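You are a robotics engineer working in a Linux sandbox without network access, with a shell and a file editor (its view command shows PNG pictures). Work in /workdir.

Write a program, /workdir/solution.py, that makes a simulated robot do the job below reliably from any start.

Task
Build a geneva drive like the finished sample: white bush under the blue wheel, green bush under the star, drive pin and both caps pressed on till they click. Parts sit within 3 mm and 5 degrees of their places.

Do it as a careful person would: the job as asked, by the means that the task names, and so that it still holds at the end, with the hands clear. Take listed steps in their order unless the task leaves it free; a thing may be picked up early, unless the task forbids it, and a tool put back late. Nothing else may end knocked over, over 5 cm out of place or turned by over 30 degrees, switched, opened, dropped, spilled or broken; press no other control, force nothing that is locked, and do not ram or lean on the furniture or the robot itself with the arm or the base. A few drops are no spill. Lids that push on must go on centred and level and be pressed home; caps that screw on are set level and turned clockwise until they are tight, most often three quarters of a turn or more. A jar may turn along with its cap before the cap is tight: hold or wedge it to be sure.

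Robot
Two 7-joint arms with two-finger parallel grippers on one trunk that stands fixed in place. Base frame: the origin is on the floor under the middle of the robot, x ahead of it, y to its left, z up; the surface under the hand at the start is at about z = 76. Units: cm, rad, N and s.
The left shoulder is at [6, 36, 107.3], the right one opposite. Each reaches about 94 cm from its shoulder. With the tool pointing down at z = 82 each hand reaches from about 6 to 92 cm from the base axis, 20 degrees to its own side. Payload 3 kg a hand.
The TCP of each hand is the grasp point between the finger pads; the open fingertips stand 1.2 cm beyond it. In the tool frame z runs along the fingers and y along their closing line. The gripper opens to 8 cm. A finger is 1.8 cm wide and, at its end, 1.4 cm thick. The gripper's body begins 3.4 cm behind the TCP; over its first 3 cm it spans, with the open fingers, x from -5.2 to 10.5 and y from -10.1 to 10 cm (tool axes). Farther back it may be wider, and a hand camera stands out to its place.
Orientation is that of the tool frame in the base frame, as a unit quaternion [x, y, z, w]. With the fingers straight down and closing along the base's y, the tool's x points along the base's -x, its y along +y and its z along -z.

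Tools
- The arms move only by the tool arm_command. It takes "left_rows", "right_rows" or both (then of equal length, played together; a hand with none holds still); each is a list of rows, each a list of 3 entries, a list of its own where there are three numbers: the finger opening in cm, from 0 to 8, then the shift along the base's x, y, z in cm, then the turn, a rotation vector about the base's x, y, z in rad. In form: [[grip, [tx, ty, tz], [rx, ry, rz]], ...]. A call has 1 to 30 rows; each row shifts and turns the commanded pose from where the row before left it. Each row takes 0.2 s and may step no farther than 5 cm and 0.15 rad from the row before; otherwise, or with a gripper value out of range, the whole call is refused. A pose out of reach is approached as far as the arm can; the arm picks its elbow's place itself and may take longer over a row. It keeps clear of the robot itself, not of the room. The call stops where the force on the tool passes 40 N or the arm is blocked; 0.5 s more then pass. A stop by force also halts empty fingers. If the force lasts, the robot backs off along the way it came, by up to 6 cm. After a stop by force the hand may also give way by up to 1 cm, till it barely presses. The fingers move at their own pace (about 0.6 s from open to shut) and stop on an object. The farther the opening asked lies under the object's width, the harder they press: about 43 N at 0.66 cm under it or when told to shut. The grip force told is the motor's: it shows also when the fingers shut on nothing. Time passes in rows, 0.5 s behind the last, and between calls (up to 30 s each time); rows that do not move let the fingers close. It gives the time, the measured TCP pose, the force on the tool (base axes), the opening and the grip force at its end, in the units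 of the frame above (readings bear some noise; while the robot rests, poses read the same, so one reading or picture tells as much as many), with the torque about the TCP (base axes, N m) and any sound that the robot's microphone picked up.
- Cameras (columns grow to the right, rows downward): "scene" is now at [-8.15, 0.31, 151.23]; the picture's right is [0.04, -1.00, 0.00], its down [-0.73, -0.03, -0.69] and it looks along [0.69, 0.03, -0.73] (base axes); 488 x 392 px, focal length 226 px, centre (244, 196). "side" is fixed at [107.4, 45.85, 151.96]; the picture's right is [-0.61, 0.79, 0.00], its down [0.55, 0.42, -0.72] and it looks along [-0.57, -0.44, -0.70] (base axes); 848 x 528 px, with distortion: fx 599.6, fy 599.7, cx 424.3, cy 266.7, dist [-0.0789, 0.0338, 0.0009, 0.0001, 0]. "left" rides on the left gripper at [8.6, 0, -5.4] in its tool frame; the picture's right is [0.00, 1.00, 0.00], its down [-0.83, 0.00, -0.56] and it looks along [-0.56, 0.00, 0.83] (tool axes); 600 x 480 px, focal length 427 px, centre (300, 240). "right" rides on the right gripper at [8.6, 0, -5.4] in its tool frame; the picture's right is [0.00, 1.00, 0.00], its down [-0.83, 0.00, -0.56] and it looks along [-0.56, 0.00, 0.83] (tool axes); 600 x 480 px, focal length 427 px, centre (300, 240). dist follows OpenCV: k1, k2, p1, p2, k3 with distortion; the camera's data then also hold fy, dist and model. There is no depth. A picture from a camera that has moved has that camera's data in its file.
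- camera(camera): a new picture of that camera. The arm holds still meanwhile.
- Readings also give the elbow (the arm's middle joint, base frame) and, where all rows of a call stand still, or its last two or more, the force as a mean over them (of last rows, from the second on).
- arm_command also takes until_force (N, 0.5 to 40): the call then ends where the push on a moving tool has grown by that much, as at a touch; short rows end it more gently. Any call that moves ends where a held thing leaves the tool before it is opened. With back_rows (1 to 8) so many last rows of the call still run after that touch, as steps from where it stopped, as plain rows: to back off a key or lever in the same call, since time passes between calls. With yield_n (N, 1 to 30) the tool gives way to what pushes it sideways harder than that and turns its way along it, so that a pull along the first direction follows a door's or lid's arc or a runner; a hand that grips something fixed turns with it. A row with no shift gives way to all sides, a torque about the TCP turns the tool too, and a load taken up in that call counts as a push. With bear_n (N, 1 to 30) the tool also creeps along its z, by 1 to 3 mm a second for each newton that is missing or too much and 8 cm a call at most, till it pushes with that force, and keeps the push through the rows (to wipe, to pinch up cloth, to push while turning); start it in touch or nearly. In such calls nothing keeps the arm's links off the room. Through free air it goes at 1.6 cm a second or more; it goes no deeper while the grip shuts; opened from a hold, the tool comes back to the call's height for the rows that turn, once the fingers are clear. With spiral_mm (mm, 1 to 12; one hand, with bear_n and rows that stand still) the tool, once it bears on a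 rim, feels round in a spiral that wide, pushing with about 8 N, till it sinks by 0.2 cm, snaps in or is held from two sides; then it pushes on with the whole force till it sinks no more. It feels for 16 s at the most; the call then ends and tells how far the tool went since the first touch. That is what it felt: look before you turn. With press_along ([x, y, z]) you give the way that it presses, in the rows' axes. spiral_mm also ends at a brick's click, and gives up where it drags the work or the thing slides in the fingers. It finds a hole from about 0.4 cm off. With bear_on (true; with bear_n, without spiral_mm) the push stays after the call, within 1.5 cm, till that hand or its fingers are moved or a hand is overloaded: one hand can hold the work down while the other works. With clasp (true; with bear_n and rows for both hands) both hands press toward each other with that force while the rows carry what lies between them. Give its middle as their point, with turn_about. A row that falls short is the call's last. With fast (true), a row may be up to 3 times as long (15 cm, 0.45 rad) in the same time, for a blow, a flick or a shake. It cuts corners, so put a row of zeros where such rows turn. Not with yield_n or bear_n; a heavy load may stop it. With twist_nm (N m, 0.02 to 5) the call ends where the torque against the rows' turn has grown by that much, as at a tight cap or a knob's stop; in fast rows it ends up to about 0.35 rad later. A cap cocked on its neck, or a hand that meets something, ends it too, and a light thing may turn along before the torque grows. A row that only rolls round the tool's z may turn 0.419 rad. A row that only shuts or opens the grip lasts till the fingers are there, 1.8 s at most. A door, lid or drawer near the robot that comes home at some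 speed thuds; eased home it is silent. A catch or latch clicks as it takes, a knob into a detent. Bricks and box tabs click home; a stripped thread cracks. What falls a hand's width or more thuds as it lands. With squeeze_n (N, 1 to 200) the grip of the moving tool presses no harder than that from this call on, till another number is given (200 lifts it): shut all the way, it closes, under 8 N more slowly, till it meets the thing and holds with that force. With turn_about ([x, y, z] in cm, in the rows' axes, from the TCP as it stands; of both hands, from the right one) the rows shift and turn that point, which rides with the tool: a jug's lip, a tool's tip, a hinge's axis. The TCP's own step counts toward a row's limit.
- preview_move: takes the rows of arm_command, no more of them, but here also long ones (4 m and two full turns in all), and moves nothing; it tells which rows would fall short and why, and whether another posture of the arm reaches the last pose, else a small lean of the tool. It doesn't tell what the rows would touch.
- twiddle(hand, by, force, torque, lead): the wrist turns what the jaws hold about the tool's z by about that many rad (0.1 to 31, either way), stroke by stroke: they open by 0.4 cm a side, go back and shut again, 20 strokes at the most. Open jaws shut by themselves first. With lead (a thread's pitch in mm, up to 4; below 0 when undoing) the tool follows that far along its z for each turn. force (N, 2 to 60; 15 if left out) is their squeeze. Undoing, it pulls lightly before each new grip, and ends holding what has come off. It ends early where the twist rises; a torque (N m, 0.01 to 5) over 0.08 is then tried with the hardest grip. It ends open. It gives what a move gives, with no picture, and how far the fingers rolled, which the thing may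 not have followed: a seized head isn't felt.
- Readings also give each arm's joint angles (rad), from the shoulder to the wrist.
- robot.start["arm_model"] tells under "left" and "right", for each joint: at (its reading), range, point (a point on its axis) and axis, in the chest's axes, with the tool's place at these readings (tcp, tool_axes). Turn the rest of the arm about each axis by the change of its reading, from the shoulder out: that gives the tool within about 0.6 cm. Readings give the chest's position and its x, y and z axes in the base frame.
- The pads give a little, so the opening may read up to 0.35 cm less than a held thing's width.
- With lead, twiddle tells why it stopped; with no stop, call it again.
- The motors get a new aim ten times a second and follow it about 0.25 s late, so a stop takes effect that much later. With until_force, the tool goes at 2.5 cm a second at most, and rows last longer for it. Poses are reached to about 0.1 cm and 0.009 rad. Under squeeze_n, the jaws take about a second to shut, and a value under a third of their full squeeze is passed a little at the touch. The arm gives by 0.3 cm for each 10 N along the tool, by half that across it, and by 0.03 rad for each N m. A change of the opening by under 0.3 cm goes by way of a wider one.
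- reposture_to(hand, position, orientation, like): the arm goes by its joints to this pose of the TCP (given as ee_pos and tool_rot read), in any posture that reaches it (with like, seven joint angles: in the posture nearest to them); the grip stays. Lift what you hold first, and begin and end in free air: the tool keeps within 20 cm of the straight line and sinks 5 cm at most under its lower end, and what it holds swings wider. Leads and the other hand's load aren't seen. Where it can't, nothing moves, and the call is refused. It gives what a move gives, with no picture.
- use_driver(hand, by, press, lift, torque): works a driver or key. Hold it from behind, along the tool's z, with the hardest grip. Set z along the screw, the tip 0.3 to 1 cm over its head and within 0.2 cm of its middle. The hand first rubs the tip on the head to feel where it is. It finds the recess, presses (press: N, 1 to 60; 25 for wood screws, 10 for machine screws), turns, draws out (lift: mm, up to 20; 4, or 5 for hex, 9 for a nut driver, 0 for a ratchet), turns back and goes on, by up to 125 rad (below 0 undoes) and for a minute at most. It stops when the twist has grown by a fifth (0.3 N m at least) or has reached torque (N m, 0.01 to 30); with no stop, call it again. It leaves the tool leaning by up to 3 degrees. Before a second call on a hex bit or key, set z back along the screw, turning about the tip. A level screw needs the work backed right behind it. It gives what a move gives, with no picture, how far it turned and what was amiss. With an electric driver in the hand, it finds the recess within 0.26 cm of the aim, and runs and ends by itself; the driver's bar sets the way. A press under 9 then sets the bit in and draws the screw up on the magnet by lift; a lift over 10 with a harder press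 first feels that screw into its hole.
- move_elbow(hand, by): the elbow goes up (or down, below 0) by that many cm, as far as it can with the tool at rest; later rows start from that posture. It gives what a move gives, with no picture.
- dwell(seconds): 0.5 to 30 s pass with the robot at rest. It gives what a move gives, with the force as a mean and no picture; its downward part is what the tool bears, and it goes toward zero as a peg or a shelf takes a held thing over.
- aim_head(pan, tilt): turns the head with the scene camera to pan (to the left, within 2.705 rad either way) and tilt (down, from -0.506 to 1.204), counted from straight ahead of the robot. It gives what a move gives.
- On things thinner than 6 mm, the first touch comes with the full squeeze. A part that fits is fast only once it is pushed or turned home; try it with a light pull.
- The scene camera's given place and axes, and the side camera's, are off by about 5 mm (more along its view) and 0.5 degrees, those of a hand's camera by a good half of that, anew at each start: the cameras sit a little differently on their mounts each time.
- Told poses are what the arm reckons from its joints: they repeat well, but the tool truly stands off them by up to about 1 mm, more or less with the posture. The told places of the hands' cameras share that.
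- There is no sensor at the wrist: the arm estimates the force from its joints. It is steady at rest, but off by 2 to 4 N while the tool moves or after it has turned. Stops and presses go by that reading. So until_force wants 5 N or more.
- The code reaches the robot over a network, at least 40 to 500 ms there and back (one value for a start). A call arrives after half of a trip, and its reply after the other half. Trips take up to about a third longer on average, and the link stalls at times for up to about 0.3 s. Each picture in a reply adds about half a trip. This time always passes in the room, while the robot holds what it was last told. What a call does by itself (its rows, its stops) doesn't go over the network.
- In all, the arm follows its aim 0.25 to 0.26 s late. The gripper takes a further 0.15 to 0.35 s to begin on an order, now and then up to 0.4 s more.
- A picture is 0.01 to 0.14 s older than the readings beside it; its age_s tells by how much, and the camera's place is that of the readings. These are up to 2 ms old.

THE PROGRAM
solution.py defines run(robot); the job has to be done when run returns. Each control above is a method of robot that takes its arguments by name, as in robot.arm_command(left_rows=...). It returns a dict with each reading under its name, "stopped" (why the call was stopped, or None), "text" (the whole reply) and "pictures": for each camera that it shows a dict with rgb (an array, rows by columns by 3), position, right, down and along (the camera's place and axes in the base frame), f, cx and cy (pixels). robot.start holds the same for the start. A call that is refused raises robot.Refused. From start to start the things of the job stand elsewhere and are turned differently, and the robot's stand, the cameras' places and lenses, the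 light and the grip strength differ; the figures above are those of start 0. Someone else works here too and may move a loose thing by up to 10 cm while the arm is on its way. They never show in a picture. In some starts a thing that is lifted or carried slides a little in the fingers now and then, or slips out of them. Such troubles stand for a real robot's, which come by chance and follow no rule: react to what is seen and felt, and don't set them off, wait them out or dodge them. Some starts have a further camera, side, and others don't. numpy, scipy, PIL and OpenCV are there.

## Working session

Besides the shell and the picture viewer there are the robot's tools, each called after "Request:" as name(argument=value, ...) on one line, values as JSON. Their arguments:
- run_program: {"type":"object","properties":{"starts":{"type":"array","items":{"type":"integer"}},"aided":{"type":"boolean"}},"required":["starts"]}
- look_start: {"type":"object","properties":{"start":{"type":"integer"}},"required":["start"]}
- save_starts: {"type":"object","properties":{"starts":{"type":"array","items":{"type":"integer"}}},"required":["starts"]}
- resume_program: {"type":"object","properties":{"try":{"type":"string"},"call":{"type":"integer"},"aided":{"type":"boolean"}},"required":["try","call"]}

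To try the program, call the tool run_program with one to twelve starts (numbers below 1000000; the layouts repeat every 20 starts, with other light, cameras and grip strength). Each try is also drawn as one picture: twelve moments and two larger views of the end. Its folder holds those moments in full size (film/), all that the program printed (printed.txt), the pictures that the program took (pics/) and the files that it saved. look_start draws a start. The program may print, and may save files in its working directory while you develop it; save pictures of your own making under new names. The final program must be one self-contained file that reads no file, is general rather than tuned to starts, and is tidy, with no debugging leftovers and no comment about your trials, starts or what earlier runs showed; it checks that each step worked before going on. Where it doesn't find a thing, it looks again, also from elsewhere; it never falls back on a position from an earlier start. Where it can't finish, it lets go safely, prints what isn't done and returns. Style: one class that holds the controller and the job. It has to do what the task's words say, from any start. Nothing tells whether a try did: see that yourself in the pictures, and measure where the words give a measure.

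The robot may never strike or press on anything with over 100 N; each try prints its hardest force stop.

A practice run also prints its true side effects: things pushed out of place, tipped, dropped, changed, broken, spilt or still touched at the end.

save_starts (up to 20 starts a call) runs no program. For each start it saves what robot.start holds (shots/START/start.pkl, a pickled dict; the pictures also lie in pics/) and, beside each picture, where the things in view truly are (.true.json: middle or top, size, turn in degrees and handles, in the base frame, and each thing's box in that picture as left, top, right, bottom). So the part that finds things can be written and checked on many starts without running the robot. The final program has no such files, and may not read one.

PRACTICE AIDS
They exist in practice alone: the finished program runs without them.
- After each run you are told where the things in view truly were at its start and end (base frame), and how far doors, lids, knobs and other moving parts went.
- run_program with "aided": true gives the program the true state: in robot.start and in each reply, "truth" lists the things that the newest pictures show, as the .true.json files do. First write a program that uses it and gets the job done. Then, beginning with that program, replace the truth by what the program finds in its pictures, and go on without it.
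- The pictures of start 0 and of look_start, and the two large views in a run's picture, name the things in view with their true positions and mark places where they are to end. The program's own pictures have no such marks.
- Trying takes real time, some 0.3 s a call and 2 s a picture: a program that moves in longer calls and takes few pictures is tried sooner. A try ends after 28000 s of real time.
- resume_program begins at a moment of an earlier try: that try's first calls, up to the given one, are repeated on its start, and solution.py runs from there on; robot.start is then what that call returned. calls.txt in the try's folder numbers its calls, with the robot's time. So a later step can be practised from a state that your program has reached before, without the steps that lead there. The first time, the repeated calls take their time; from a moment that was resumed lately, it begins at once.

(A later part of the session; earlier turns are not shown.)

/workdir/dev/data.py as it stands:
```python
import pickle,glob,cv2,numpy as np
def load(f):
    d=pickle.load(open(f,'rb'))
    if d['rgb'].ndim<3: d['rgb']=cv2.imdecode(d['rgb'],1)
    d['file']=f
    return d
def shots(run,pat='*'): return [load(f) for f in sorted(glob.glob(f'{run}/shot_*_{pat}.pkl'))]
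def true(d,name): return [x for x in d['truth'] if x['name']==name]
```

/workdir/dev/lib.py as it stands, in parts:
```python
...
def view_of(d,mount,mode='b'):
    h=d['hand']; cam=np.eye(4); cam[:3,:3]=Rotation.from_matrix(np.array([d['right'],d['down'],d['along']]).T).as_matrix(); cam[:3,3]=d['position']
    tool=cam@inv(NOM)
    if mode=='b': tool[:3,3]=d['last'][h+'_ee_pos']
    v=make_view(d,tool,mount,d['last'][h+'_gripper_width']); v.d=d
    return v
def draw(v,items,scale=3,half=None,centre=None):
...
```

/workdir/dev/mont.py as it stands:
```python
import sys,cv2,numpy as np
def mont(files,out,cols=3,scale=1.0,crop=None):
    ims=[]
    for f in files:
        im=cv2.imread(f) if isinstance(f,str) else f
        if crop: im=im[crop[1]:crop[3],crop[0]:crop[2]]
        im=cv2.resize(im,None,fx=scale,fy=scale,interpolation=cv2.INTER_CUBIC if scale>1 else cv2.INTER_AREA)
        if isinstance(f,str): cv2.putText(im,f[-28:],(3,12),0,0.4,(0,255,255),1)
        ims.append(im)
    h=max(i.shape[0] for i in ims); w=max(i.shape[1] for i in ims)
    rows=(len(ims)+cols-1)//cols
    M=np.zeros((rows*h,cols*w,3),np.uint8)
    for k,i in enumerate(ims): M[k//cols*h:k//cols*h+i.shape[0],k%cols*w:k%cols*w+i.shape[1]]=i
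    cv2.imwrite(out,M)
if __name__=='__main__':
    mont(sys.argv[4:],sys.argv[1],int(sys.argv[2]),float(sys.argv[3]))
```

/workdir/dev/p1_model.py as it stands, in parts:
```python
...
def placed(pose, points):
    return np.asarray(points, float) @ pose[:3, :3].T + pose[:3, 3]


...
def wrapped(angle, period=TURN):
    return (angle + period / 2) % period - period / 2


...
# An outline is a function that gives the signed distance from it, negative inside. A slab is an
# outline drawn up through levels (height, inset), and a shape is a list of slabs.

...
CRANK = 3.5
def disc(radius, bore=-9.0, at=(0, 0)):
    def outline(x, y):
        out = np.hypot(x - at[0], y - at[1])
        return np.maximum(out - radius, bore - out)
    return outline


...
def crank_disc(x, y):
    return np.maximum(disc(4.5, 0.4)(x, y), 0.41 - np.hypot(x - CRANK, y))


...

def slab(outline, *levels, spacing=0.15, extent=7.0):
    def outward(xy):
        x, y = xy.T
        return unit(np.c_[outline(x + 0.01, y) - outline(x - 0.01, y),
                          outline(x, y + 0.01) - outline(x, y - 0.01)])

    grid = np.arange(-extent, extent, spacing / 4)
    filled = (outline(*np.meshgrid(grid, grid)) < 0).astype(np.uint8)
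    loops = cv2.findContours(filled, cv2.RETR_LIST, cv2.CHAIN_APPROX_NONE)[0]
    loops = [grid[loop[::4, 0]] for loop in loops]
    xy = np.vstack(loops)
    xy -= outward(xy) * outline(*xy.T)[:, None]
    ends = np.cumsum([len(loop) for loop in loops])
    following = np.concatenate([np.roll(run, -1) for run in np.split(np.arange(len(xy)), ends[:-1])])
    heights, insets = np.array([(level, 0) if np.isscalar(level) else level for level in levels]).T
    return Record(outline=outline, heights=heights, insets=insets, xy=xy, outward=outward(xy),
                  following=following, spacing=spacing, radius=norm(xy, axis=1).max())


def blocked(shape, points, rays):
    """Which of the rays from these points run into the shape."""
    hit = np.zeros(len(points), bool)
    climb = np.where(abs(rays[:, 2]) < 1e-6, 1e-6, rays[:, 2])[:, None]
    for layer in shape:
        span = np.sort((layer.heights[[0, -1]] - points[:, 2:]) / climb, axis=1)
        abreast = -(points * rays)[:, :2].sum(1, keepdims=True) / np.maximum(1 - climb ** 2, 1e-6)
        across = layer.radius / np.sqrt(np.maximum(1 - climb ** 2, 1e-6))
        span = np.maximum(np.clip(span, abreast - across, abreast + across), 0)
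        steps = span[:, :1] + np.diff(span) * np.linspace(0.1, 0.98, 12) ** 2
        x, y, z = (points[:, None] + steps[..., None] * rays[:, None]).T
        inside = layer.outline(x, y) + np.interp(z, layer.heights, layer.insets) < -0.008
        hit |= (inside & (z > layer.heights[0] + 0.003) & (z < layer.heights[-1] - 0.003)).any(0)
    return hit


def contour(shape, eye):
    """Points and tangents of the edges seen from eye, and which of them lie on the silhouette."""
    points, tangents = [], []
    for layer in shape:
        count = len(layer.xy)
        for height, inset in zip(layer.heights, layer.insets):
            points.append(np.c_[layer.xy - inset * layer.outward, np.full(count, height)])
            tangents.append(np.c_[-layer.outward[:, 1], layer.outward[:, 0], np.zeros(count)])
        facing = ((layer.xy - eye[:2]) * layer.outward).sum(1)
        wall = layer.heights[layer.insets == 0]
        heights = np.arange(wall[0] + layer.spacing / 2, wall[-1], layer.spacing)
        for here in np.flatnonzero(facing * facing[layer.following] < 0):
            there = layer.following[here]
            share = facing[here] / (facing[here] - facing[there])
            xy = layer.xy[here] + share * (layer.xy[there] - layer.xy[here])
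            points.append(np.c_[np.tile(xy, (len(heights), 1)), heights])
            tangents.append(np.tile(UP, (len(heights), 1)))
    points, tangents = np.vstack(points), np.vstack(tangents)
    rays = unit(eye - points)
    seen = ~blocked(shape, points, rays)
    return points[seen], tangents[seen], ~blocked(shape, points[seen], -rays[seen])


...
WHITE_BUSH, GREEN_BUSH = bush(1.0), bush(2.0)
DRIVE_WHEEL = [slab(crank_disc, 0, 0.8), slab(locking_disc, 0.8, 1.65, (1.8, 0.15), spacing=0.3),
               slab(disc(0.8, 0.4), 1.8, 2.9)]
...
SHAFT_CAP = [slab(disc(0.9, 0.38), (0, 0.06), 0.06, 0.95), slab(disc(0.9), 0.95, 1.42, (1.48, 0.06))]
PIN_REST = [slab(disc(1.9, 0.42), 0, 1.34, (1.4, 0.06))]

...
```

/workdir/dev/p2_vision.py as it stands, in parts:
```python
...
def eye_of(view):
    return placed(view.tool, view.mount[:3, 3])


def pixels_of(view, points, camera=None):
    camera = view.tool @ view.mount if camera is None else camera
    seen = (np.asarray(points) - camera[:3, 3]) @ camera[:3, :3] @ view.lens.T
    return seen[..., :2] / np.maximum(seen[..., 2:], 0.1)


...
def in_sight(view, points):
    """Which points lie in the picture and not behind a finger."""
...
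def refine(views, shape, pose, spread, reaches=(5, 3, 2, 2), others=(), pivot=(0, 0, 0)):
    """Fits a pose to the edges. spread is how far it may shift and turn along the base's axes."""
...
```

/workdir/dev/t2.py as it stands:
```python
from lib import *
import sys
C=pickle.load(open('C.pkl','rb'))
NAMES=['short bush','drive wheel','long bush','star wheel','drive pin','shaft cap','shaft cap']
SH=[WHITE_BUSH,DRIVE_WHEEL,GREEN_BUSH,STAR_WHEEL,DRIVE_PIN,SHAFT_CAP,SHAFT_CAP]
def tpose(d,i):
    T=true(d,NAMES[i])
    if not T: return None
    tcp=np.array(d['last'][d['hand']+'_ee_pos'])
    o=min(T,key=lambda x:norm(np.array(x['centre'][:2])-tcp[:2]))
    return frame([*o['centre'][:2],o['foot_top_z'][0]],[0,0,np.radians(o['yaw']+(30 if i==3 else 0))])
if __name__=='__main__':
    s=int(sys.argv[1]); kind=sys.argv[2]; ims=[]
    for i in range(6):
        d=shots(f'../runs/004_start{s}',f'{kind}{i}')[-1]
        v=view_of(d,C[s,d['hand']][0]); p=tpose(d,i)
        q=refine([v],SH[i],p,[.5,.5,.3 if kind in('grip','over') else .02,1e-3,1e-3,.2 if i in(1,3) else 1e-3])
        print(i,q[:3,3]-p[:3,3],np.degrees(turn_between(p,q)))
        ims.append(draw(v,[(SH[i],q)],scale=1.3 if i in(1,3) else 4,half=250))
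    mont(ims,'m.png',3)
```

View /workdir/dev/m.png

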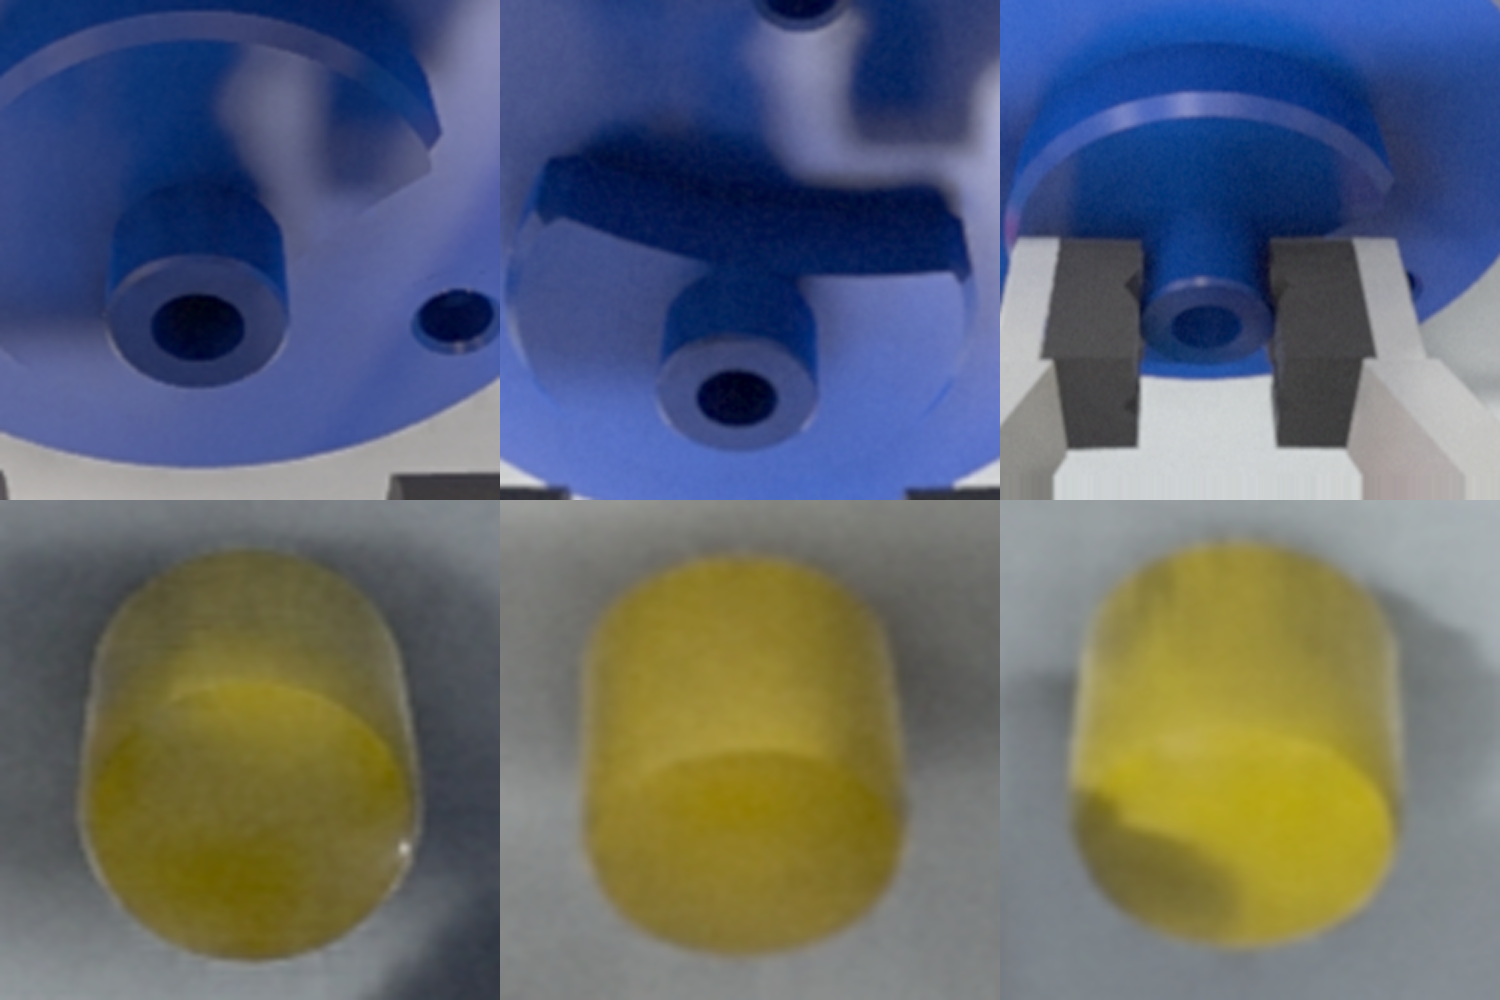

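```bash
cd /workdir/dev; python - <<'E'
s=open('p1_model.py').read()
s=s.replace('''# outline drawn up through levels (height, inset), and a shape is a list of slabs.''','''# outline drawn up through levels (height, inset), where the insets hold for the radii in bevel.
# A shape is a list of slabs.''')
s=s.replace("def slab(outline, *levels, spacing=0.15, extent=7.0):","def slab(outline, *levels, bevel=(0, 9), rounded=False, spacing=0.15, extent=7.0):")
s=s.replace('''    grid = np.arange(-extent, extent, spacing / 4)''','''    def bevelled(x, y):
        return (np.hypot(x, y) >= bevel[0]) & (np.hypot(x, y) < bevel[1])

    grid = np.arange(-extent, extent, spacing / 4)''')
s=s.replace('''                  following=following, spacing=spacing, radius=norm(xy, axis=1).max())''','''                  bevelled=bevelled, creased=bevelled(*xy.T) & (not rounded), following=following,
                  spacing=spacing, radius=norm(xy, axis=1).max())''')
s=s.replace('''        inside = layer.outline(x, y) + np.interp(z, layer.heights, layer.insets) < -0.008
''','''        inset = layer.bevelled(x, y) * np.interp(z, layer.heights, layer.insets)
        inside = layer.outline(x, y) + inset < -0.008
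''')
s=s.replace('''        count = len(layer.xy)
        for height, inset in zip(layer.heights, layer.insets):
            points.append(np.c_[layer.xy - inset * layer.outward, np.full(count, height)])
            tangents.append(np.c_[-layer.outward[:, 1], layer.outward[:, 0], np.zeros(count)])
''','''        inward = -layer.outward * layer.bevelled(*layer.xy.T)[:, None]
        for height, inset in zip(layer.heights, layer.insets):
            sharp = layer.creased | (height in layer.heights[[0, -1]])
            points.append(np.c_[(layer.xy + inset * inward)[sharp], np.full(sharp.sum(), height)])
            tangents.append(np.c_[layer.outward[sharp, ::-1] * [-1, 1], np.zeros(sharp.sum())])
''')
s=s.replace("0.41 - np.hypot(x - CRANK, y))","0.38 - np.hypot(x - CRANK, y))")
a=s.index("DRIVE_WHEEL = "); b=s.index("PIN_REST = ")
s=s[:a]+'''DRIVE_WHEEL = [slab(crank_disc, 0, 0.74, (0.8, 0.06), bevel=(2.9, 4.1)),
               slab(locking_disc, 0.8, 1.75, (1.9, 0.15), bevel=(2.3, 3), spacing=0.3),
               slab(disc(0.8, 0.4), 1.9, 2.84, (2.9, 0.06), bevel=(0.6, 2))]
STAR_WHEEL = [slab(star_plate, 0, 0.8, spacing=0.3),
              slab(disc(1.1, 0.4), 0.8, 1.84, (1.9, 0.06), bevel=(0.6, 2))]
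DRIVE_PIN = [slab(disc(0.36), 0, 2.2), slab(disc(0.84), 2.2, 4.25, (4.4, 0.14))]
SHAFT_CAP = [slab(disc(0.42), 0), slab(disc(0.89), 0.05, 1.38, (1.46, 0.07), rounded=True)]
'''+s[b:]
open('p1_model.py','w').write(s)
E
python t3.py | grep -v "^   v" | awk '/wheel|pin|cap/{p=1} /bush/{p=0} p'; for s in 0 1 3 9 11 17; do python t2.py $s near | sed -n '2p;6p'; done
```

```text
drive wheel
   0.0 hole 68 out,dz [-0.119 -0.139] med 2.12 1.71
   0.0 4.5 1066 out,dz [-0.016 -0.036] med 0.33 0.36
   0.74 hole 225 out,dz [-0.036 -0.056] med 0.75 0.65
   0.8 cut 97 out,dz [ 0.013 -0.   ] med 0.58 0.5
   0.8 hole 225 out,dz [ 0.016 -0.115] med 1.62 0.83
   0.8 2.5 233 out,dz [-0.014 -0.035] med 0.52 0.4
   0.8 4.5 2790 out,dz [ 0.002 -0.011] med 0.24 0.2
   1.75 2.5 429 out,dz [ 0.009 -0.032] med 0.86 0.48
   1.9 cut 138 out,dz [0.024 0.006] med 0.69 0.43
   1.9 0.4 39 out,dz [-0.035 -0.347] med 2.98 0.62
   1.9 0.8 256 out,dz [-0.004  0.001] med 0.49 0.46
   1.9 2.4 449 out,dz [-0.006  0.025] med 0.56 0.34
   2.84 0.8 433 out,dz [0.011 0.018] med 0.62 0.51
   2.9 0.4 288 out,dz [0.005 0.022] med 0.54 0.25
   2.9 0.7 494 out,dz [ 0.066 -0.028] med 1.26 0.74
star wheel
   0.0 flank 533 out,dz [0.    0.012] med 0.61 0.64
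   0.0 slot 768 out,dz [-0.016  0.007] med 0.71 0.56
   0.0 tip 77 out,dz [-0.008 -0.03 ] med 0.57 0.54
   0.8 flank 1418 out,dz [-0.012 -0.017] med 0.69 0.54
   0.8 slot 1877 out,dz [-0.008 -0.001] med 0.61 0.6
   0.8 tip 254 out,dz [-0.006 -0.016] med 0.56 0.5
   0.8 1.1 301 out,dz [-0.022 -0.038] med 0.48 0.44
   1.84 1.1 554 out,dz [ 0.002 -0.015] med 0.51 0.45
   1.9 0.4 285 out,dz [-0.001 -0.02 ] med 0.56 0.37
   1.9 1.0 631 out,dz [ 0.007 -0.004] med 0.48 0.51
drive pin
   0.0 0.4 117 out,dz [-0.01  -0.014] med 0.65 0.63
   2.2 0.8 253 out,dz [-0.009 -0.023] med 0.48 0.41
   4.25 0.8 399 out,dz [-0.006 -0.004] med 0.42 0.4
   4.4 0.7 483 out,dz [-0.002  0.009] med 0.6 0.56
shaft cap
   0.05 0.9 272 out,dz [0.005 0.032] med 0.47 0.41
   1.46 0.8 539 out,dz [ 0.003 -0.013] med 0.6 0.52
1 [ 0.035  0.043 -0.021] [0.005 0.004 0.761]
5 [-0.027  0.009 -0.017] [ 0.003 -0.004  0.   ]
1 [0.012 0.014 0.027] [ 0.006 -0.009  0.945]
5 [0.029 0.111 0.003] [ 0.002  0.002 -0.   ]
1 [ 0.03   0.032 -0.013] [0.005 0.001 1.156]
5 [0.018 0.012 0.005] [ 0.     0.001 -0.   ]
1 [ 0.053 -0.036 -0.021] [-0.005  0.007 -0.073]
5 [ 0.036  0.004 -0.013] [ 0.002  0.001 -0.   ]
1 [-0.013 -0.031  0.013] [-0.002  0.002 -0.976]
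5 [-0.032 -0.024 -0.016] [ 0.002 -0.002 -0.   ]
1 [ 0.    -0.015 -0.027] [-0.004  0.009 -1.53 ]
5 [ 0.034  0.027 -0.02 ] [ 0.001 -0.002 -0.   ]
```

```bash
cd /workdir/dev; cat > t4.py <<'E'
from t2 import *
ims=[]
for s in (0,1,3,9,11,17):
    i=1
    d=shots(f'../runs/004_start{s}','over1' if s in (1,9) else 'near1')[-1]
    v=view_of(d,C[s,d['hand']][0]); p=tpose(d,i)
    q=refine([v],SH[i],p,[.5,.5,.1,1e-3,1e-3,1e-4])
    d['rgb']=(255*(d['rgb']/255)**.6).astype(np.uint8)
    ims.append(draw(v,[(SH[i],q)],scale=7,half=200,centre=pixels_of(v,placed(q,[3.5,0,.8]))))
mont(ims,'m.png',3)
E
python t4.py
```

```text
(no output)
```

View /workdir/dev/m.png

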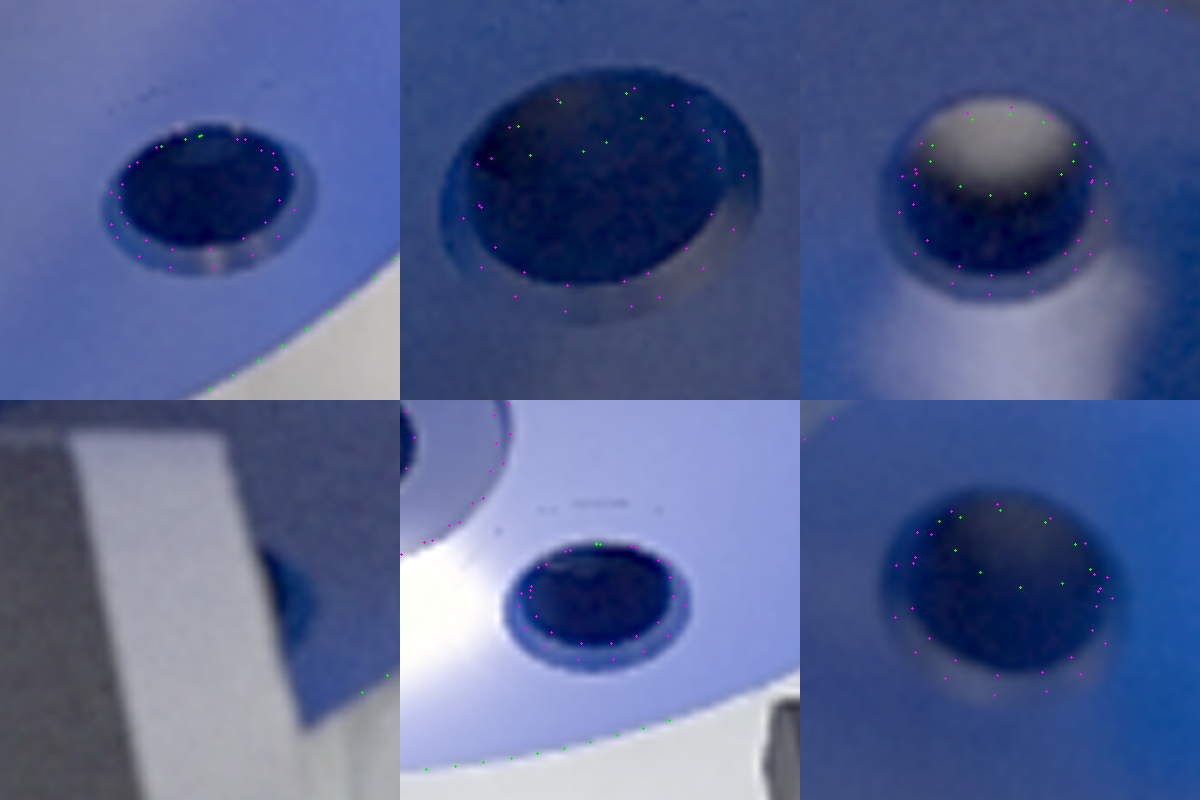

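```bash
cd /workdir/dev; sed -i 's/0.38 - np.hypot(x - CRANK, y))/0.39 - np.hypot(x - CRANK, y))/; s/slab(crank_disc, 0, 0.74, (0.8, 0.06)/slab(crank_disc, 0, 0.7, (0.8, 0.1)/; s/1.9, 2.84, (2.9, 0.06)/1.9, 2.86, (2.9, 0.04)/' p1_model.py; python t3.py | grep -E "hole|  2.[89]"; for s in 0 1 3 9 11 17; do python t2.py $s near | sed -n '2p';python t2.py $s over | sed -n '2p'; done; python - <<'E'
from lib import *
ims=[]
for s in (0,9,17):
    for d in shots(f'../runs/004_start{s}','survey'): ims.append(d['rgb'][...,::-1].copy())
    ims.append(cv2.imread(glob.glob(f'../shots/{s}/pics/*scene.png')[0]))
mont(ims,'m.png',3)
E
```

```text
   v hole 50 out,dz [0.008 0.   ] med 0.84 0.76
   0.0 hole 77 out,dz [-0.099 -0.064] med 2.23 1.55
   0.7 hole 240 out,dz [-0.029 -0.015] med 0.89 0.67
   0.8 hole 241 out,dz [ 0.021 -0.033] med 0.96 1.33
   2.86 0.8 438 out,dz [ 0.012 -0.001] med 0.67 0.51
   2.9 0.4 288 out,dz [0.005 0.023] med 0.55 0.25
   2.9 0.8 485 out,dz [ 0.051 -0.032] med 0.94 0.65
1 [ 0.036  0.044 -0.021] [0.004 0.003 0.304]
1 [-0.073  0.011  0.023] [ 0.004 -0.002 -1.092]
1 [0.011 0.014 0.026] [ 0.006 -0.009 -0.199]
1 [-0.014  0.035  0.05 ] [-0.011 -0.005  0.319]
1 [ 0.029  0.032 -0.013] [0.004 0.001 0.398]
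1 [-0.037  0.03   0.02 ] [-0.001  0.009 -0.444]
1 [ 0.052 -0.036 -0.02 ] [-0.005  0.007 -0.629]
1 [ 0.037  0.004 -0.039] [ 0.009 -0.001 -2.324]
1 [-0.013 -0.032  0.014] [-0.004  0.002 -0.847]
1 [-0.075 -0.099  0.029] [ 0.013  0.004 -1.938]
1 [-0.    -0.016 -0.028] [-0.003  0.009 -0.577]
1 [0.022 0.067 0.047] [-0.009  0.013 -0.033]
```

View /workdir/dev/m.png

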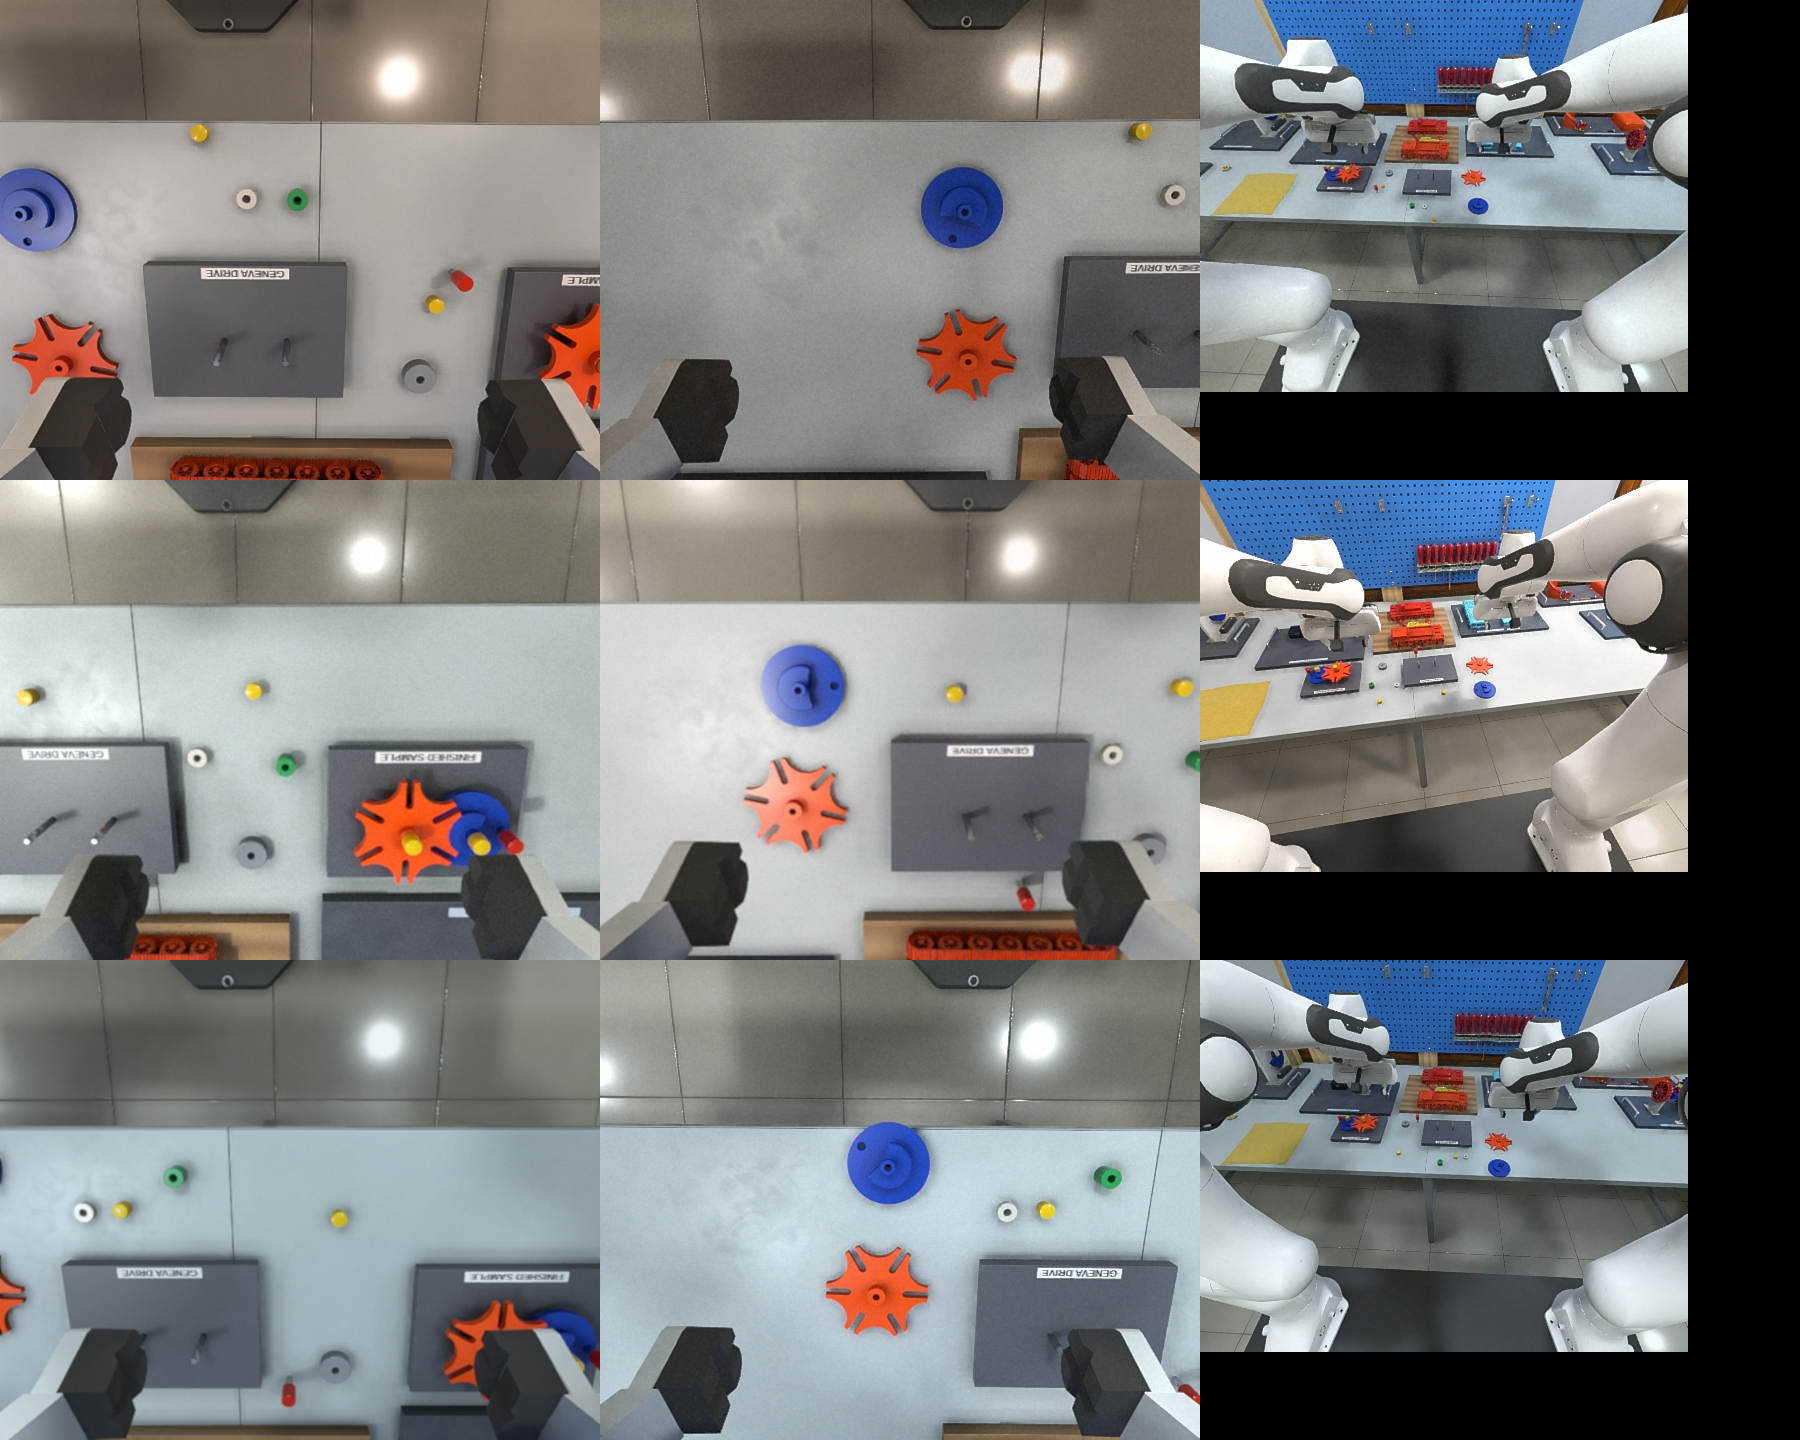

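```bash
cd /workdir; grep -h -B3 -A1 MOVED runs/004_*/printed.txt | cut -c1-200; grep -h -B3 -A12 DROPPED runs/004_*/printed.txt | grep -E "grip |over|lost|STOP|HEARD" | cut -c1-220; grep -h -A1 HEARD runs/004_start0/printed.txt | head -4 | cut -c1-500; python - <<'E'
import json,glob,numpy as np
from collections import defaultdict
R=defaultdict(list)
for s in range(20):
    T={}
    for f in glob.glob(f'shots/{s}/pics/*.true.json'):
        j=json.load(open(f)); j=j if isinstance(j,list) else j.get('things',j)
        for x in j: T[x['name'],tuple(x.get('centre',x.get('top',[0])))]=x
    b=[x for x in T.values() if x['name']=='geneva drive board'][0]['centre']
    for x in T.values():
        if 'centre' in x: R[x['name']].append([x['centre'][0]-b[0],x['centre'][1]-b[1],*x['size'],x.get('yaw',0),x['foot_top_z'][1]])
np.set_printoptions(precision=1,suppress=True,linewidth=200)
for k,v in R.items(): v=np.array(v); print(k,len(v),v.min(0),v.max(0) if np.ptp(v,axis=0).max()>.2 else '')
E
```

```text
## long bush [51.3, 2.7, 77.0] 0
 plan 0.99 left 0 [48.21 -0.24] [67.26 -0.39]
 far 95.0 [51.3, 2.7, 77.0] yaw 150.0 tilt 0 rel [ 0.15  0.07 10.92] tcp [51.31  2.58 87.92] F [-1.1, -0.3, -0.8] w 7.99 0.0
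MOVED
## long bush [45.4, 5.6, 77.0] 0
--
  OFF right [0.05 0.24 0.07] t: 96.8
 far 96.8 [64.6, 16.2, 77.0] yaw -179.0 tilt 0 rel [ 1.81 -0.06 10.92] tcp [64.58 16.36 88.07] F [-1.6, -1.6, 1.4] w 7.99 0.1
  OFF right [0.05 0.24 0.12] t: 98.7
MOVED
  OFF right [0.09 0.25 0.07] t: 100.2
  STOP stopped in row 1 (right hand): the force on the tool passed its limit at 40 N (the readings are from after the stop); the commanded pose is now the measured one
 grip 193.7 [53.9, 21.8, 76.7] yaw 0.0 tilt 0 rel [-0.06  0.06  0.63] tcp [53.93 21.72 77.33] F [-1.2, -3.1, 6.7] w 2.76 0.0
 over 197.8 [53.9, 21.8, 76.7] yaw 0.0 tilt 0 rel [-7.3  15.12  8.15] tcp [60.8   6.51 84.88] F [-0.8, 0.0, 1.0] w 0.0 20.7
 lost 200.7 [53.9, 21.8, 76.7] yaw 0.0 tilt 0 rel [-7.37 15.03 18.24] tcp [60.77  6.5  94.91] F [0.5, 1.0, 0.4] w 8.0 0.2
 grip 142.5 [82.9, 16.3, 78.2] yaw -72.0 tilt 1 rel [ 0.46 -0.    1.55] tcp [82.88 16.31 79.82] F [4.6, 5.3, 0.0] w 1.6 28.9
  STOP stopped in row 8 (left hand): the held thing left the tool; the commanded pose is now the measured one
 over 144.6 [83.0, 16.3, 78.2] yaw -66.0 tilt 0 rel [2.65 3.39 9.9 ] tcp [80.34 14.1  88.43] F [3.9, 4.4, -0.2] w 0.0 22.4
 lost 146.4 [83.0, 16.3, 78.2] yaw -66.0 tilt 0 rel [ 4.59  3.34 16.21] tcp [80.37 14.11 95.03] F [4.6, 4.4, 1.9] w 8.02 0.1
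 grip 180.2 [42.3, 7.0, 76.8] yaw 171.0 tilt 0 rel [-0.26  0.01  0.42] tcp [42.22  6.76 77.22] F [0.0, 0.4, -2.3] w 1.73 32.7
  STOP stopped in row 11 (right hand): the held thing left the tool; the commanded pose is now the measured one
 over 183.0 [45.4, 5.3, 76.7] yaw 168.0 tilt 0 rel [-0.61 10.18  9.36] tcp [53.72 -0.63 86.04] F [3.5, -0.9, -3.7] w 0.0 25.5
 lost 185.0 [45.4, 5.3, 76.7] yaw 168.0 tilt 0 rel [-0.69 10.16 18.27] tcp [53.67 -0.66 94.96] F [1.0, -2.7, -3.1] w 7.97 0.1
  HEARD snap
  OFF left [ 0.27 -0.13 -0.83] t: 147.7
--
  HEARD snapTraceback (most recent call last):
  File "<stdin>", line 11, in <module>
KeyError: 'size'
```

```bash
cd /workdir; grep -h STOP runs/004_*/printed.txt | sed 's/row [0-9]*//' | cut -c1-260| sort | uniq -c; python - <<'E'
import json,glob,numpy as np
from collections import defaultdict
R=defaultdict(list)
for s in range(20):
    T={}
    for f in glob.glob(f'shots/{s}/pics/*.true.json'):
        j=json.load(open(f)); j=j if isinstance(j,list) else j.get('things',j)
        for x in j: T[x['name'],tuple(x.get('centre',x.get('top',[0])))]=x
    b=[x for x in T.values() if x['name']=='geneva drive board'][0]
    if s==0: print(b)
    b=b['centre']
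    for x in T.values():
        k=[k for k in x if 'size' in k]
        if 'centre' in x: R[x['name']].append([x['centre'][0]-b[0],x['centre'][1]-b[1],*x[k[0]],x.get('yaw',0),x['foot_top_z'][1]])
np.set_printoptions(precision=1,suppress=True,linewidth=200)
for k,v in R.items(): v=np.array(v); print(k,len(v),v.min(0),v.max(0) if np.ptp(v,axis=0).max()>.2 else '')
E
```

```text
      6   STOP stopped in  (left hand): the force on the tool changed by as much as was asked; the commanded pose now lies on the row's line, as far along as the tool got
      4   STOP stopped in  (left hand): the force on the tool passed its limit at 40 N (the readings are from after the stop); the commanded pose is now the measured one
      1   STOP stopped in  (left hand): the held thing left the tool; the commanded pose is now the measured one
      2   STOP stopped in  (right hand): the force on the tool changed by as much as was asked; the commanded pose now lies on the row's line, as far along as the tool got
      6   STOP stopped in  (right hand): the force on the tool passed its limit at 40 N (the readings are from after the stop); the commanded pose is now the measured one
      1   STOP stopped in  (right hand): the held thing left the tool; the commanded pose is now the measured one
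{'name': 'geneva drive board', 'centre': [70.0, 12.0, 79.5], 'size': [22.0, 16.0, 7.0], 'yaw': -90.0, 'tilt': 0, 'foot_top_z': [76.0, 83.0], 'box': [0, 206, 229, 327]}Traceback (most recent call last):
  File "<stdin>", line 14, in <module>
IndexError: list index out of range
```

```bash
cd /workdir; grep -h -A1 "changed by as much" runs/004_*/printed.txt | grep -v -e STOP -e '^--' | cut -c1-200; python - <<'E'
import json,glob,numpy as np
from collections import defaultdict
R=defaultdict(list)
for s in range(20):
    T={}
    for f in glob.glob(f'shots/{s}/pics/*.true.json'):
        j=json.load(open(f)); j=j if isinstance(j,list) else j.get('things',j)
        for x in j: T[x['name'],tuple(x.get('centre',x.get('top',[0])))]=x
    b=[x for x in T.values() if x['name']=='geneva drive board'][0]['centre']
    for x in T.values():
        if 'size' in x: R[x['name']].append([x['centre'][0]-b[0],x['centre'][1]-b[1],*x['size'],x.get('yaw',0),x['foot_top_z'][1]])
        elif s==0: print(x)
np.set_printoptions(precision=1,suppress=True,linewidth=200)
for k,v in R.items(): v=np.array(v); print(k,len(v),v.min(0),v.max(0) if np.ptp(v,axis=0).max()>.2 else '')
E
```

```text
 touch 164.3 [70.8, 16.5, 83.4] yaw -51.0 tilt 2 rel [-0.05 -0.02  1.  ] tcp [70.77 16.55 84.4 ] F [-0.4, 2.0, -1.3] w 1.64 43.1
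 touch 183.1 [70.8, 9.6, 83.6] yaw -2.0 tilt 2 rel [0.08 0.05 0.56] tcp [70.83  9.51 84.16] F [0.9, 1.7, 0.5] w 1.69 43.3
 in 107.1 [60.8, 6.5, 80.5] yaw 90.0 tilt 0 rel [ 0.14 -0.06  1.82] tcp [60.93  6.42 82.32] F [0.0, 0.2, 1.4] w 1.56 29.8
 touch 173.7 [65.7, -3.5, 83.7] yaw -85.0 tilt 0 rel [-0.07  0.11 -0.4 ] tcp [65.74 -3.62 83.3 ] F [1.1, 1.8, -1.3] w 1.73 28.6
 in 84.6 [75.8, 6.5, 80.6] yaw 85.0 tilt 0 rel [-0.02 -0.03  2.37] tcp [75.84  6.49 82.97] F [1.5, -0.4, 0.3] w 1.48 29.2
 touch 183.2 [75.6, 6.2, 83.7] yaw -105.0 tilt 0 rel [-0.07 -0.36 -0.35] tcp [75.83  6.48 83.35] F [0.8, -0.2, -0.9] w 1.75 28.9
 touch 167.3 [60.7, 1.5, 83.6] yaw -94.0 tilt 1 rel [ 0.35  0.11 -0.03] tcp [60.99  1.68 83.47] F [1.0, -0.9, -0.3] w 1.73 33.2
 in 66.3 [70.8, -3.5, 78.6] yaw 14.0 tilt 0 rel [-0.09  0.    4.4 ] tcp [70.73 -3.43 83.  ] F [-0.6, 0.9, -0.3] w 0.78 44.3
short bush 20 [ -20.   -14.7    2.2    2.2    1.  -177.    77. ] [  0.8  28.8   2.2   2.2   1.  170.   77. ]
long bush 20 [ -19.1   -8.2    2.2    2.2    2.  -179.    78. ] [  1.2  28.3   2.2   2.2   2.  157.   78. ]
drive wheel 20 [ -19.4  -23.     9.     9.     2.9 -176.    78.9] [-10.3   3.1   9.    9.    2.9 174.   78.9]
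star wheel 20 [  -3.8  -26.    11.3   12.1    1.9 -177.    77.9] [ 10.2 -18.4  11.3  12.1   1.9 178.   77.9]
drive pin 20 [-17.8  -6.6   1.7   1.7   4.4 -95.   80.4] [ 10.9  25.9   1.7   1.7   4.4 170.   80.4]
shaft cap 40 [ -21.7  -10.7    1.8    1.8    1.5 -176.    77.5] [  7.9  27.3   1.8   1.8   1.5 171.   77.5]
geneva drive board 20 [  0.   0.  22.  16.   7. -90.  83.] 
pin rest 20 [  6.   20.    3.8   3.8   1.4 -90.   77.4] 
finished geneva sample 20 [  0.5  40.   22.   16.    7.7 -90.   83.7] 
model carrier 10 [ 22.1   3.2  25.   11.5   5.2 -91.   83.1] 
brake model 2 [ 26.6  51.2  45.5  29.2  22.5 -90.   98.5] 
model railcar 4 [ 37.2 -28.8   8.5  23.6   4.6 -93.   82.4] 
printed hatch 3 [ 35.8  -3.5   3.4   3.4   1.1 -90.   79. ] 
misprinted bracket 2 [ 33.5   1.9  10.9   4.8   1.  -90.   78.9] 
hardboard base 3 [ 32.5   5.   39.   35.    1.9 -90.   77.9] 
printed link 3 [ 35.5  10.5   1.6   6.4   1.2 -55.   79.1] 
```

```bash
cd /workdir/dev; cat > t5.py <<'E'
from t2 import *
import matplotlib
E
python t5.py 2>&1 | tail -1; cat > t5.py <<'E'
from t2 import *
def body(shape):
    P=[]
    for l in shape:
        if len(l.heights)>1 and l.radius>.5:
            for z in np.linspace(l.heights[0]+.2,l.heights[-1]-.1,3): P.append(np.c_[l.xy-.25*l.outward,np.full(len(l.xy),z)])
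    return np.vstack(P)
for i in (0,1,2,3,4,5):
    print(NAMES[i])
    for s in (0,1,3,9,11,17):
        out=[]
        for kind in ('survey',f'far{i}',f'over{i}'):
            for d in shots(f'../runs/004_start{s}',kind):
                p=tpose(d,i)
                if p is None: continue
                v=view_of(d,C[s,d['hand']][0]); P=placed(p,body(SH[i])); ok=in_sight(v,P)
                if ok.mean()<.6: continue
                h=v.hsv[tuple(pixels_of(v,P[ok]).round().astype(int).T[::-1])]; H=wrapped(h[:,0]-120,360)+120
                out.append('%s H%s S%s V%s'%(kind[0],np.percentile(H,[5,50,95]).astype(int),(100*np.percentile(h[:,1],[10,50])).astype(int),np.percentile(h[:,2],[10]).astype(int))); break
        print('  ',*out,sep=' | ')
E
python t5.py
```

```text
ModuleNotFoundError: No module named 'matplotlib'
short bush
   | s H[31 33 38] S[4 5] V[179] | f H[30 31 34] S[8 9] V[150] | o H[ 10  39 231] S[ 1 13] V[51]
   | s H[28 31 33] S[8 9] V[181] | f H[27 29 35] S[9 9] V[141] | o H[ 24  38 224] S[ 4 12] V[49]
   | s H[27 30 34] S[7 7] V[199] | f H[29 31 35] S[9 9] V[153] | o H[ 12  36 242] S[2 9] V[52]
   | s H[22 29 39] S[4 5] V[183] | f H[16 27 36] S[6 8] V[137] | o H[ 26  41 226] S[ 5 13] V[47]
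   | s H[30 32 35] S[6 7] V[220] | f H[30 31 33] S[9 9] V[184] | o H[ 27  38 229] S[ 6 11] V[50]
   | s H[10 13 28] S[4 6] V[149] | f H[24 27 34] S[8 9] V[192] | o H[ 38 208 238] S[ 2 13] V[50]
drive wheel
   | s H[226 229 230] S[38 47] V[93] | f H[225 230 232] S[34 53] V[103] | o H[218 224 229] S[74 89] V[47]
   | s H[225 225 226] S[72 77] V[144] | f H[222 225 228] S[70 80] V[104] | o H[223 226 235] S[55 75] V[39]
   | s H[223 224 225] S[76 79] V[165] | f H[227 230 236] S[25 51] V[78] | o H[227 230 243] S[27 63] V[29]
   | s H[227 229 232] S[33 58] V[147] | f H[223 225 228] S[73 81] V[112] | o H[220 223 229] S[72 85] V[57]
   | s H[225 226 228] S[60 72] V[187] | f H[225 227 231] S[52 70] V[101] | o H[220 224 233] S[65 81] V[70]
   | s H[225 226 228] S[63 72] V[172] | f H[223 225 226] S[77 80] V[105] | o H[225 227 232] S[64 80] V[38]
long bush
   | s H[138 139 140] S[51 61] V[128] | f H[134 137 138] S[43 57] V[79] | o H[112 136 153] S[32 53] V[38]
   | s H[136 137 138] S[48 58] V[97] | f H[131 135 137] S[34 46] V[72] | o H[110 136 152] S[28 52] V[41]
   | s H[132 137 139] S[37 53] V[53] | f H[-11 115 136] S[ 1 11] V[61] | o H[ 96 135 151] S[22 49] V[43]
   | s H[138 140 141] S[39 56] V[104] | f H[133 138 139] S[43 64] V[75] | o H[131 137 139] S[50 62] V[58]
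   | s H[137 138 139] S[42 54] V[94] | f H[125 131 138] S[20 29] V[76] | o H[115 137 156] S[33 55] V[50]
   | s H[138 139 145] S[33 39] V[101] | f H[138 141 142] S[46 67] V[87] | o H[115 133 139] S[33 51] V[53]
star wheel
   | s H[ 6 10 11] S[54 73] V[99] | f H[10 14 15] S[81 88] V[144] | o H[-27  10  15] S[56 82] V[51]
   | s H[ 9 12 14] S[69 82] V[150] | f H[ 9 13 15] S[74 86] V[146] | o H[ 0 11 15] S[62 81] V[73]
   | s H[11 13 15] S[35 57] V[208] | f H[10 13 15] S[69 83] V[194] | o H[-5 12 16] S[63 85] V[80]
   | s H[ 8 11 12] S[32 55] V[167] | f H[11 14 15] S[69 85] V[185] | o H[ 7 13 16] S[72 85] V[105]
   | s H[ 9 11 13] S[40 67] V[230] | f H[11 14 16] S[73 85] V[196] | o H[-2 12 16] S[65 86] V[85]
   | s H[10 12 14] S[69 78] V[201] | f H[11 13 15] S[82 86] V[202] | o H[-11  11  15] S[53 79] V[77]
drive pin
   | s H[2 5 6] S[58 76] V[131] | f H[3 4 5] S[63 78] V[129] | o H[3 4 6] S[70 73] V[66]
   | s H[3 5 5] S[53 78] V[141] | f H[2 4 7] S[62 74] V[144] | o H[-3  3  7] S[45 84] V[43]
   | s H[2 4 4] S[59 75] V[135] | f H[2 5 6] S[66 84] V[149] | o H[-2  3  6] S[62 82] V[75]
   | s H[0 2 4] S[45 66] V[93] | f H[2 4 5] S[38 78] V[129] | o H[-15   3   5] S[75 79] V[73]
   | s H[1 2 3] S[49 61] V[127] | f H[2 5 6] S[58 83] V[172] | o H[-2  4  6] S[50 81] V[68]
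   | s H[0 2 3] S[56 68] V[120] | f H[-1  2  3] S[62 67] V[95] | o H[0 3 4] S[65 72] V[95]
shaft cap
   | s H[46 47 49] S[57 72] V[157] | f H[45 47 48] S[62 75] V[130] | o H[43 45 47] S[56 87] V[68]
   | s H[46 47 48] S[64 75] V[189] | f H[44 47 48] S[66 83] V[133] | o H[40 43 46] S[50 86] V[62]
   | s H[45 48 49] S[50 65] V[141] | f H[44 47 48] S[58 83] V[79] | o H[39 47 49] S[77 87] V[125]
   | s H[46 48 49] S[53 68] V[199] | f H[45 47 48] S[65 84] V[140] | o H[41 44 47] S[54 87] V[45]
   | s H[46 47 47] S[59 72] V[198] | f H[45 47 48] S[48 71] V[148] | o H[39 43 47] S[49 84] V[62]
   | s H[46 47 48] S[56 69] V[172] | f H[44 46 48] S[60 77] V[137] | o H[42 46 47] S[33 78] V[58]
```

```bash
cd /workdir/dev; cat > t6.py <<'E'
from t2 import *
ims=[]
for kind in ('survey','far0'):
    for s in (0,1,3,9,11,17):
        for d in shots(f'../runs/004_start{s}',kind):
            p=tpose(d,0); v=view_of(d,C[s,d['hand']][0])
            if p is None or not in_sight(v,p[None,:3,3])[0]: continue
            k=427/(eye_of(v)[2]-76)
            w=cv2.GaussianBlur(v.tone[...,0]-v.tone[...,2],(0,0),.15*k)
            S,V=v.hsv[...,1],v.hsv[...,2]
            pale=((S<.25)*(V/255)**4).astype(np.float32)
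            n=int(9*k); bg=cv2.blur(w*pale,(n,n))/(cv2.blur(pale,(n,n))+1e-6)
            im=np.clip(128+(w-bg)*1000,0,255).astype(np.uint8); im=cv2.cvtColor(im,cv2.COLOR_GRAY2BGR); im[(w-bg>.04)&(S<.25)]//=np.array([4,4,1],np.uint8)
            cv2.circle(im,tuple(int(a) for a in pixels_of(v,p[:3,3])),int(3*k),(0,255,0),2)
            ims.append(im); break
mont(ims,'m.png',4,.6)
E
python t6.py
```

```text
(no output)
```

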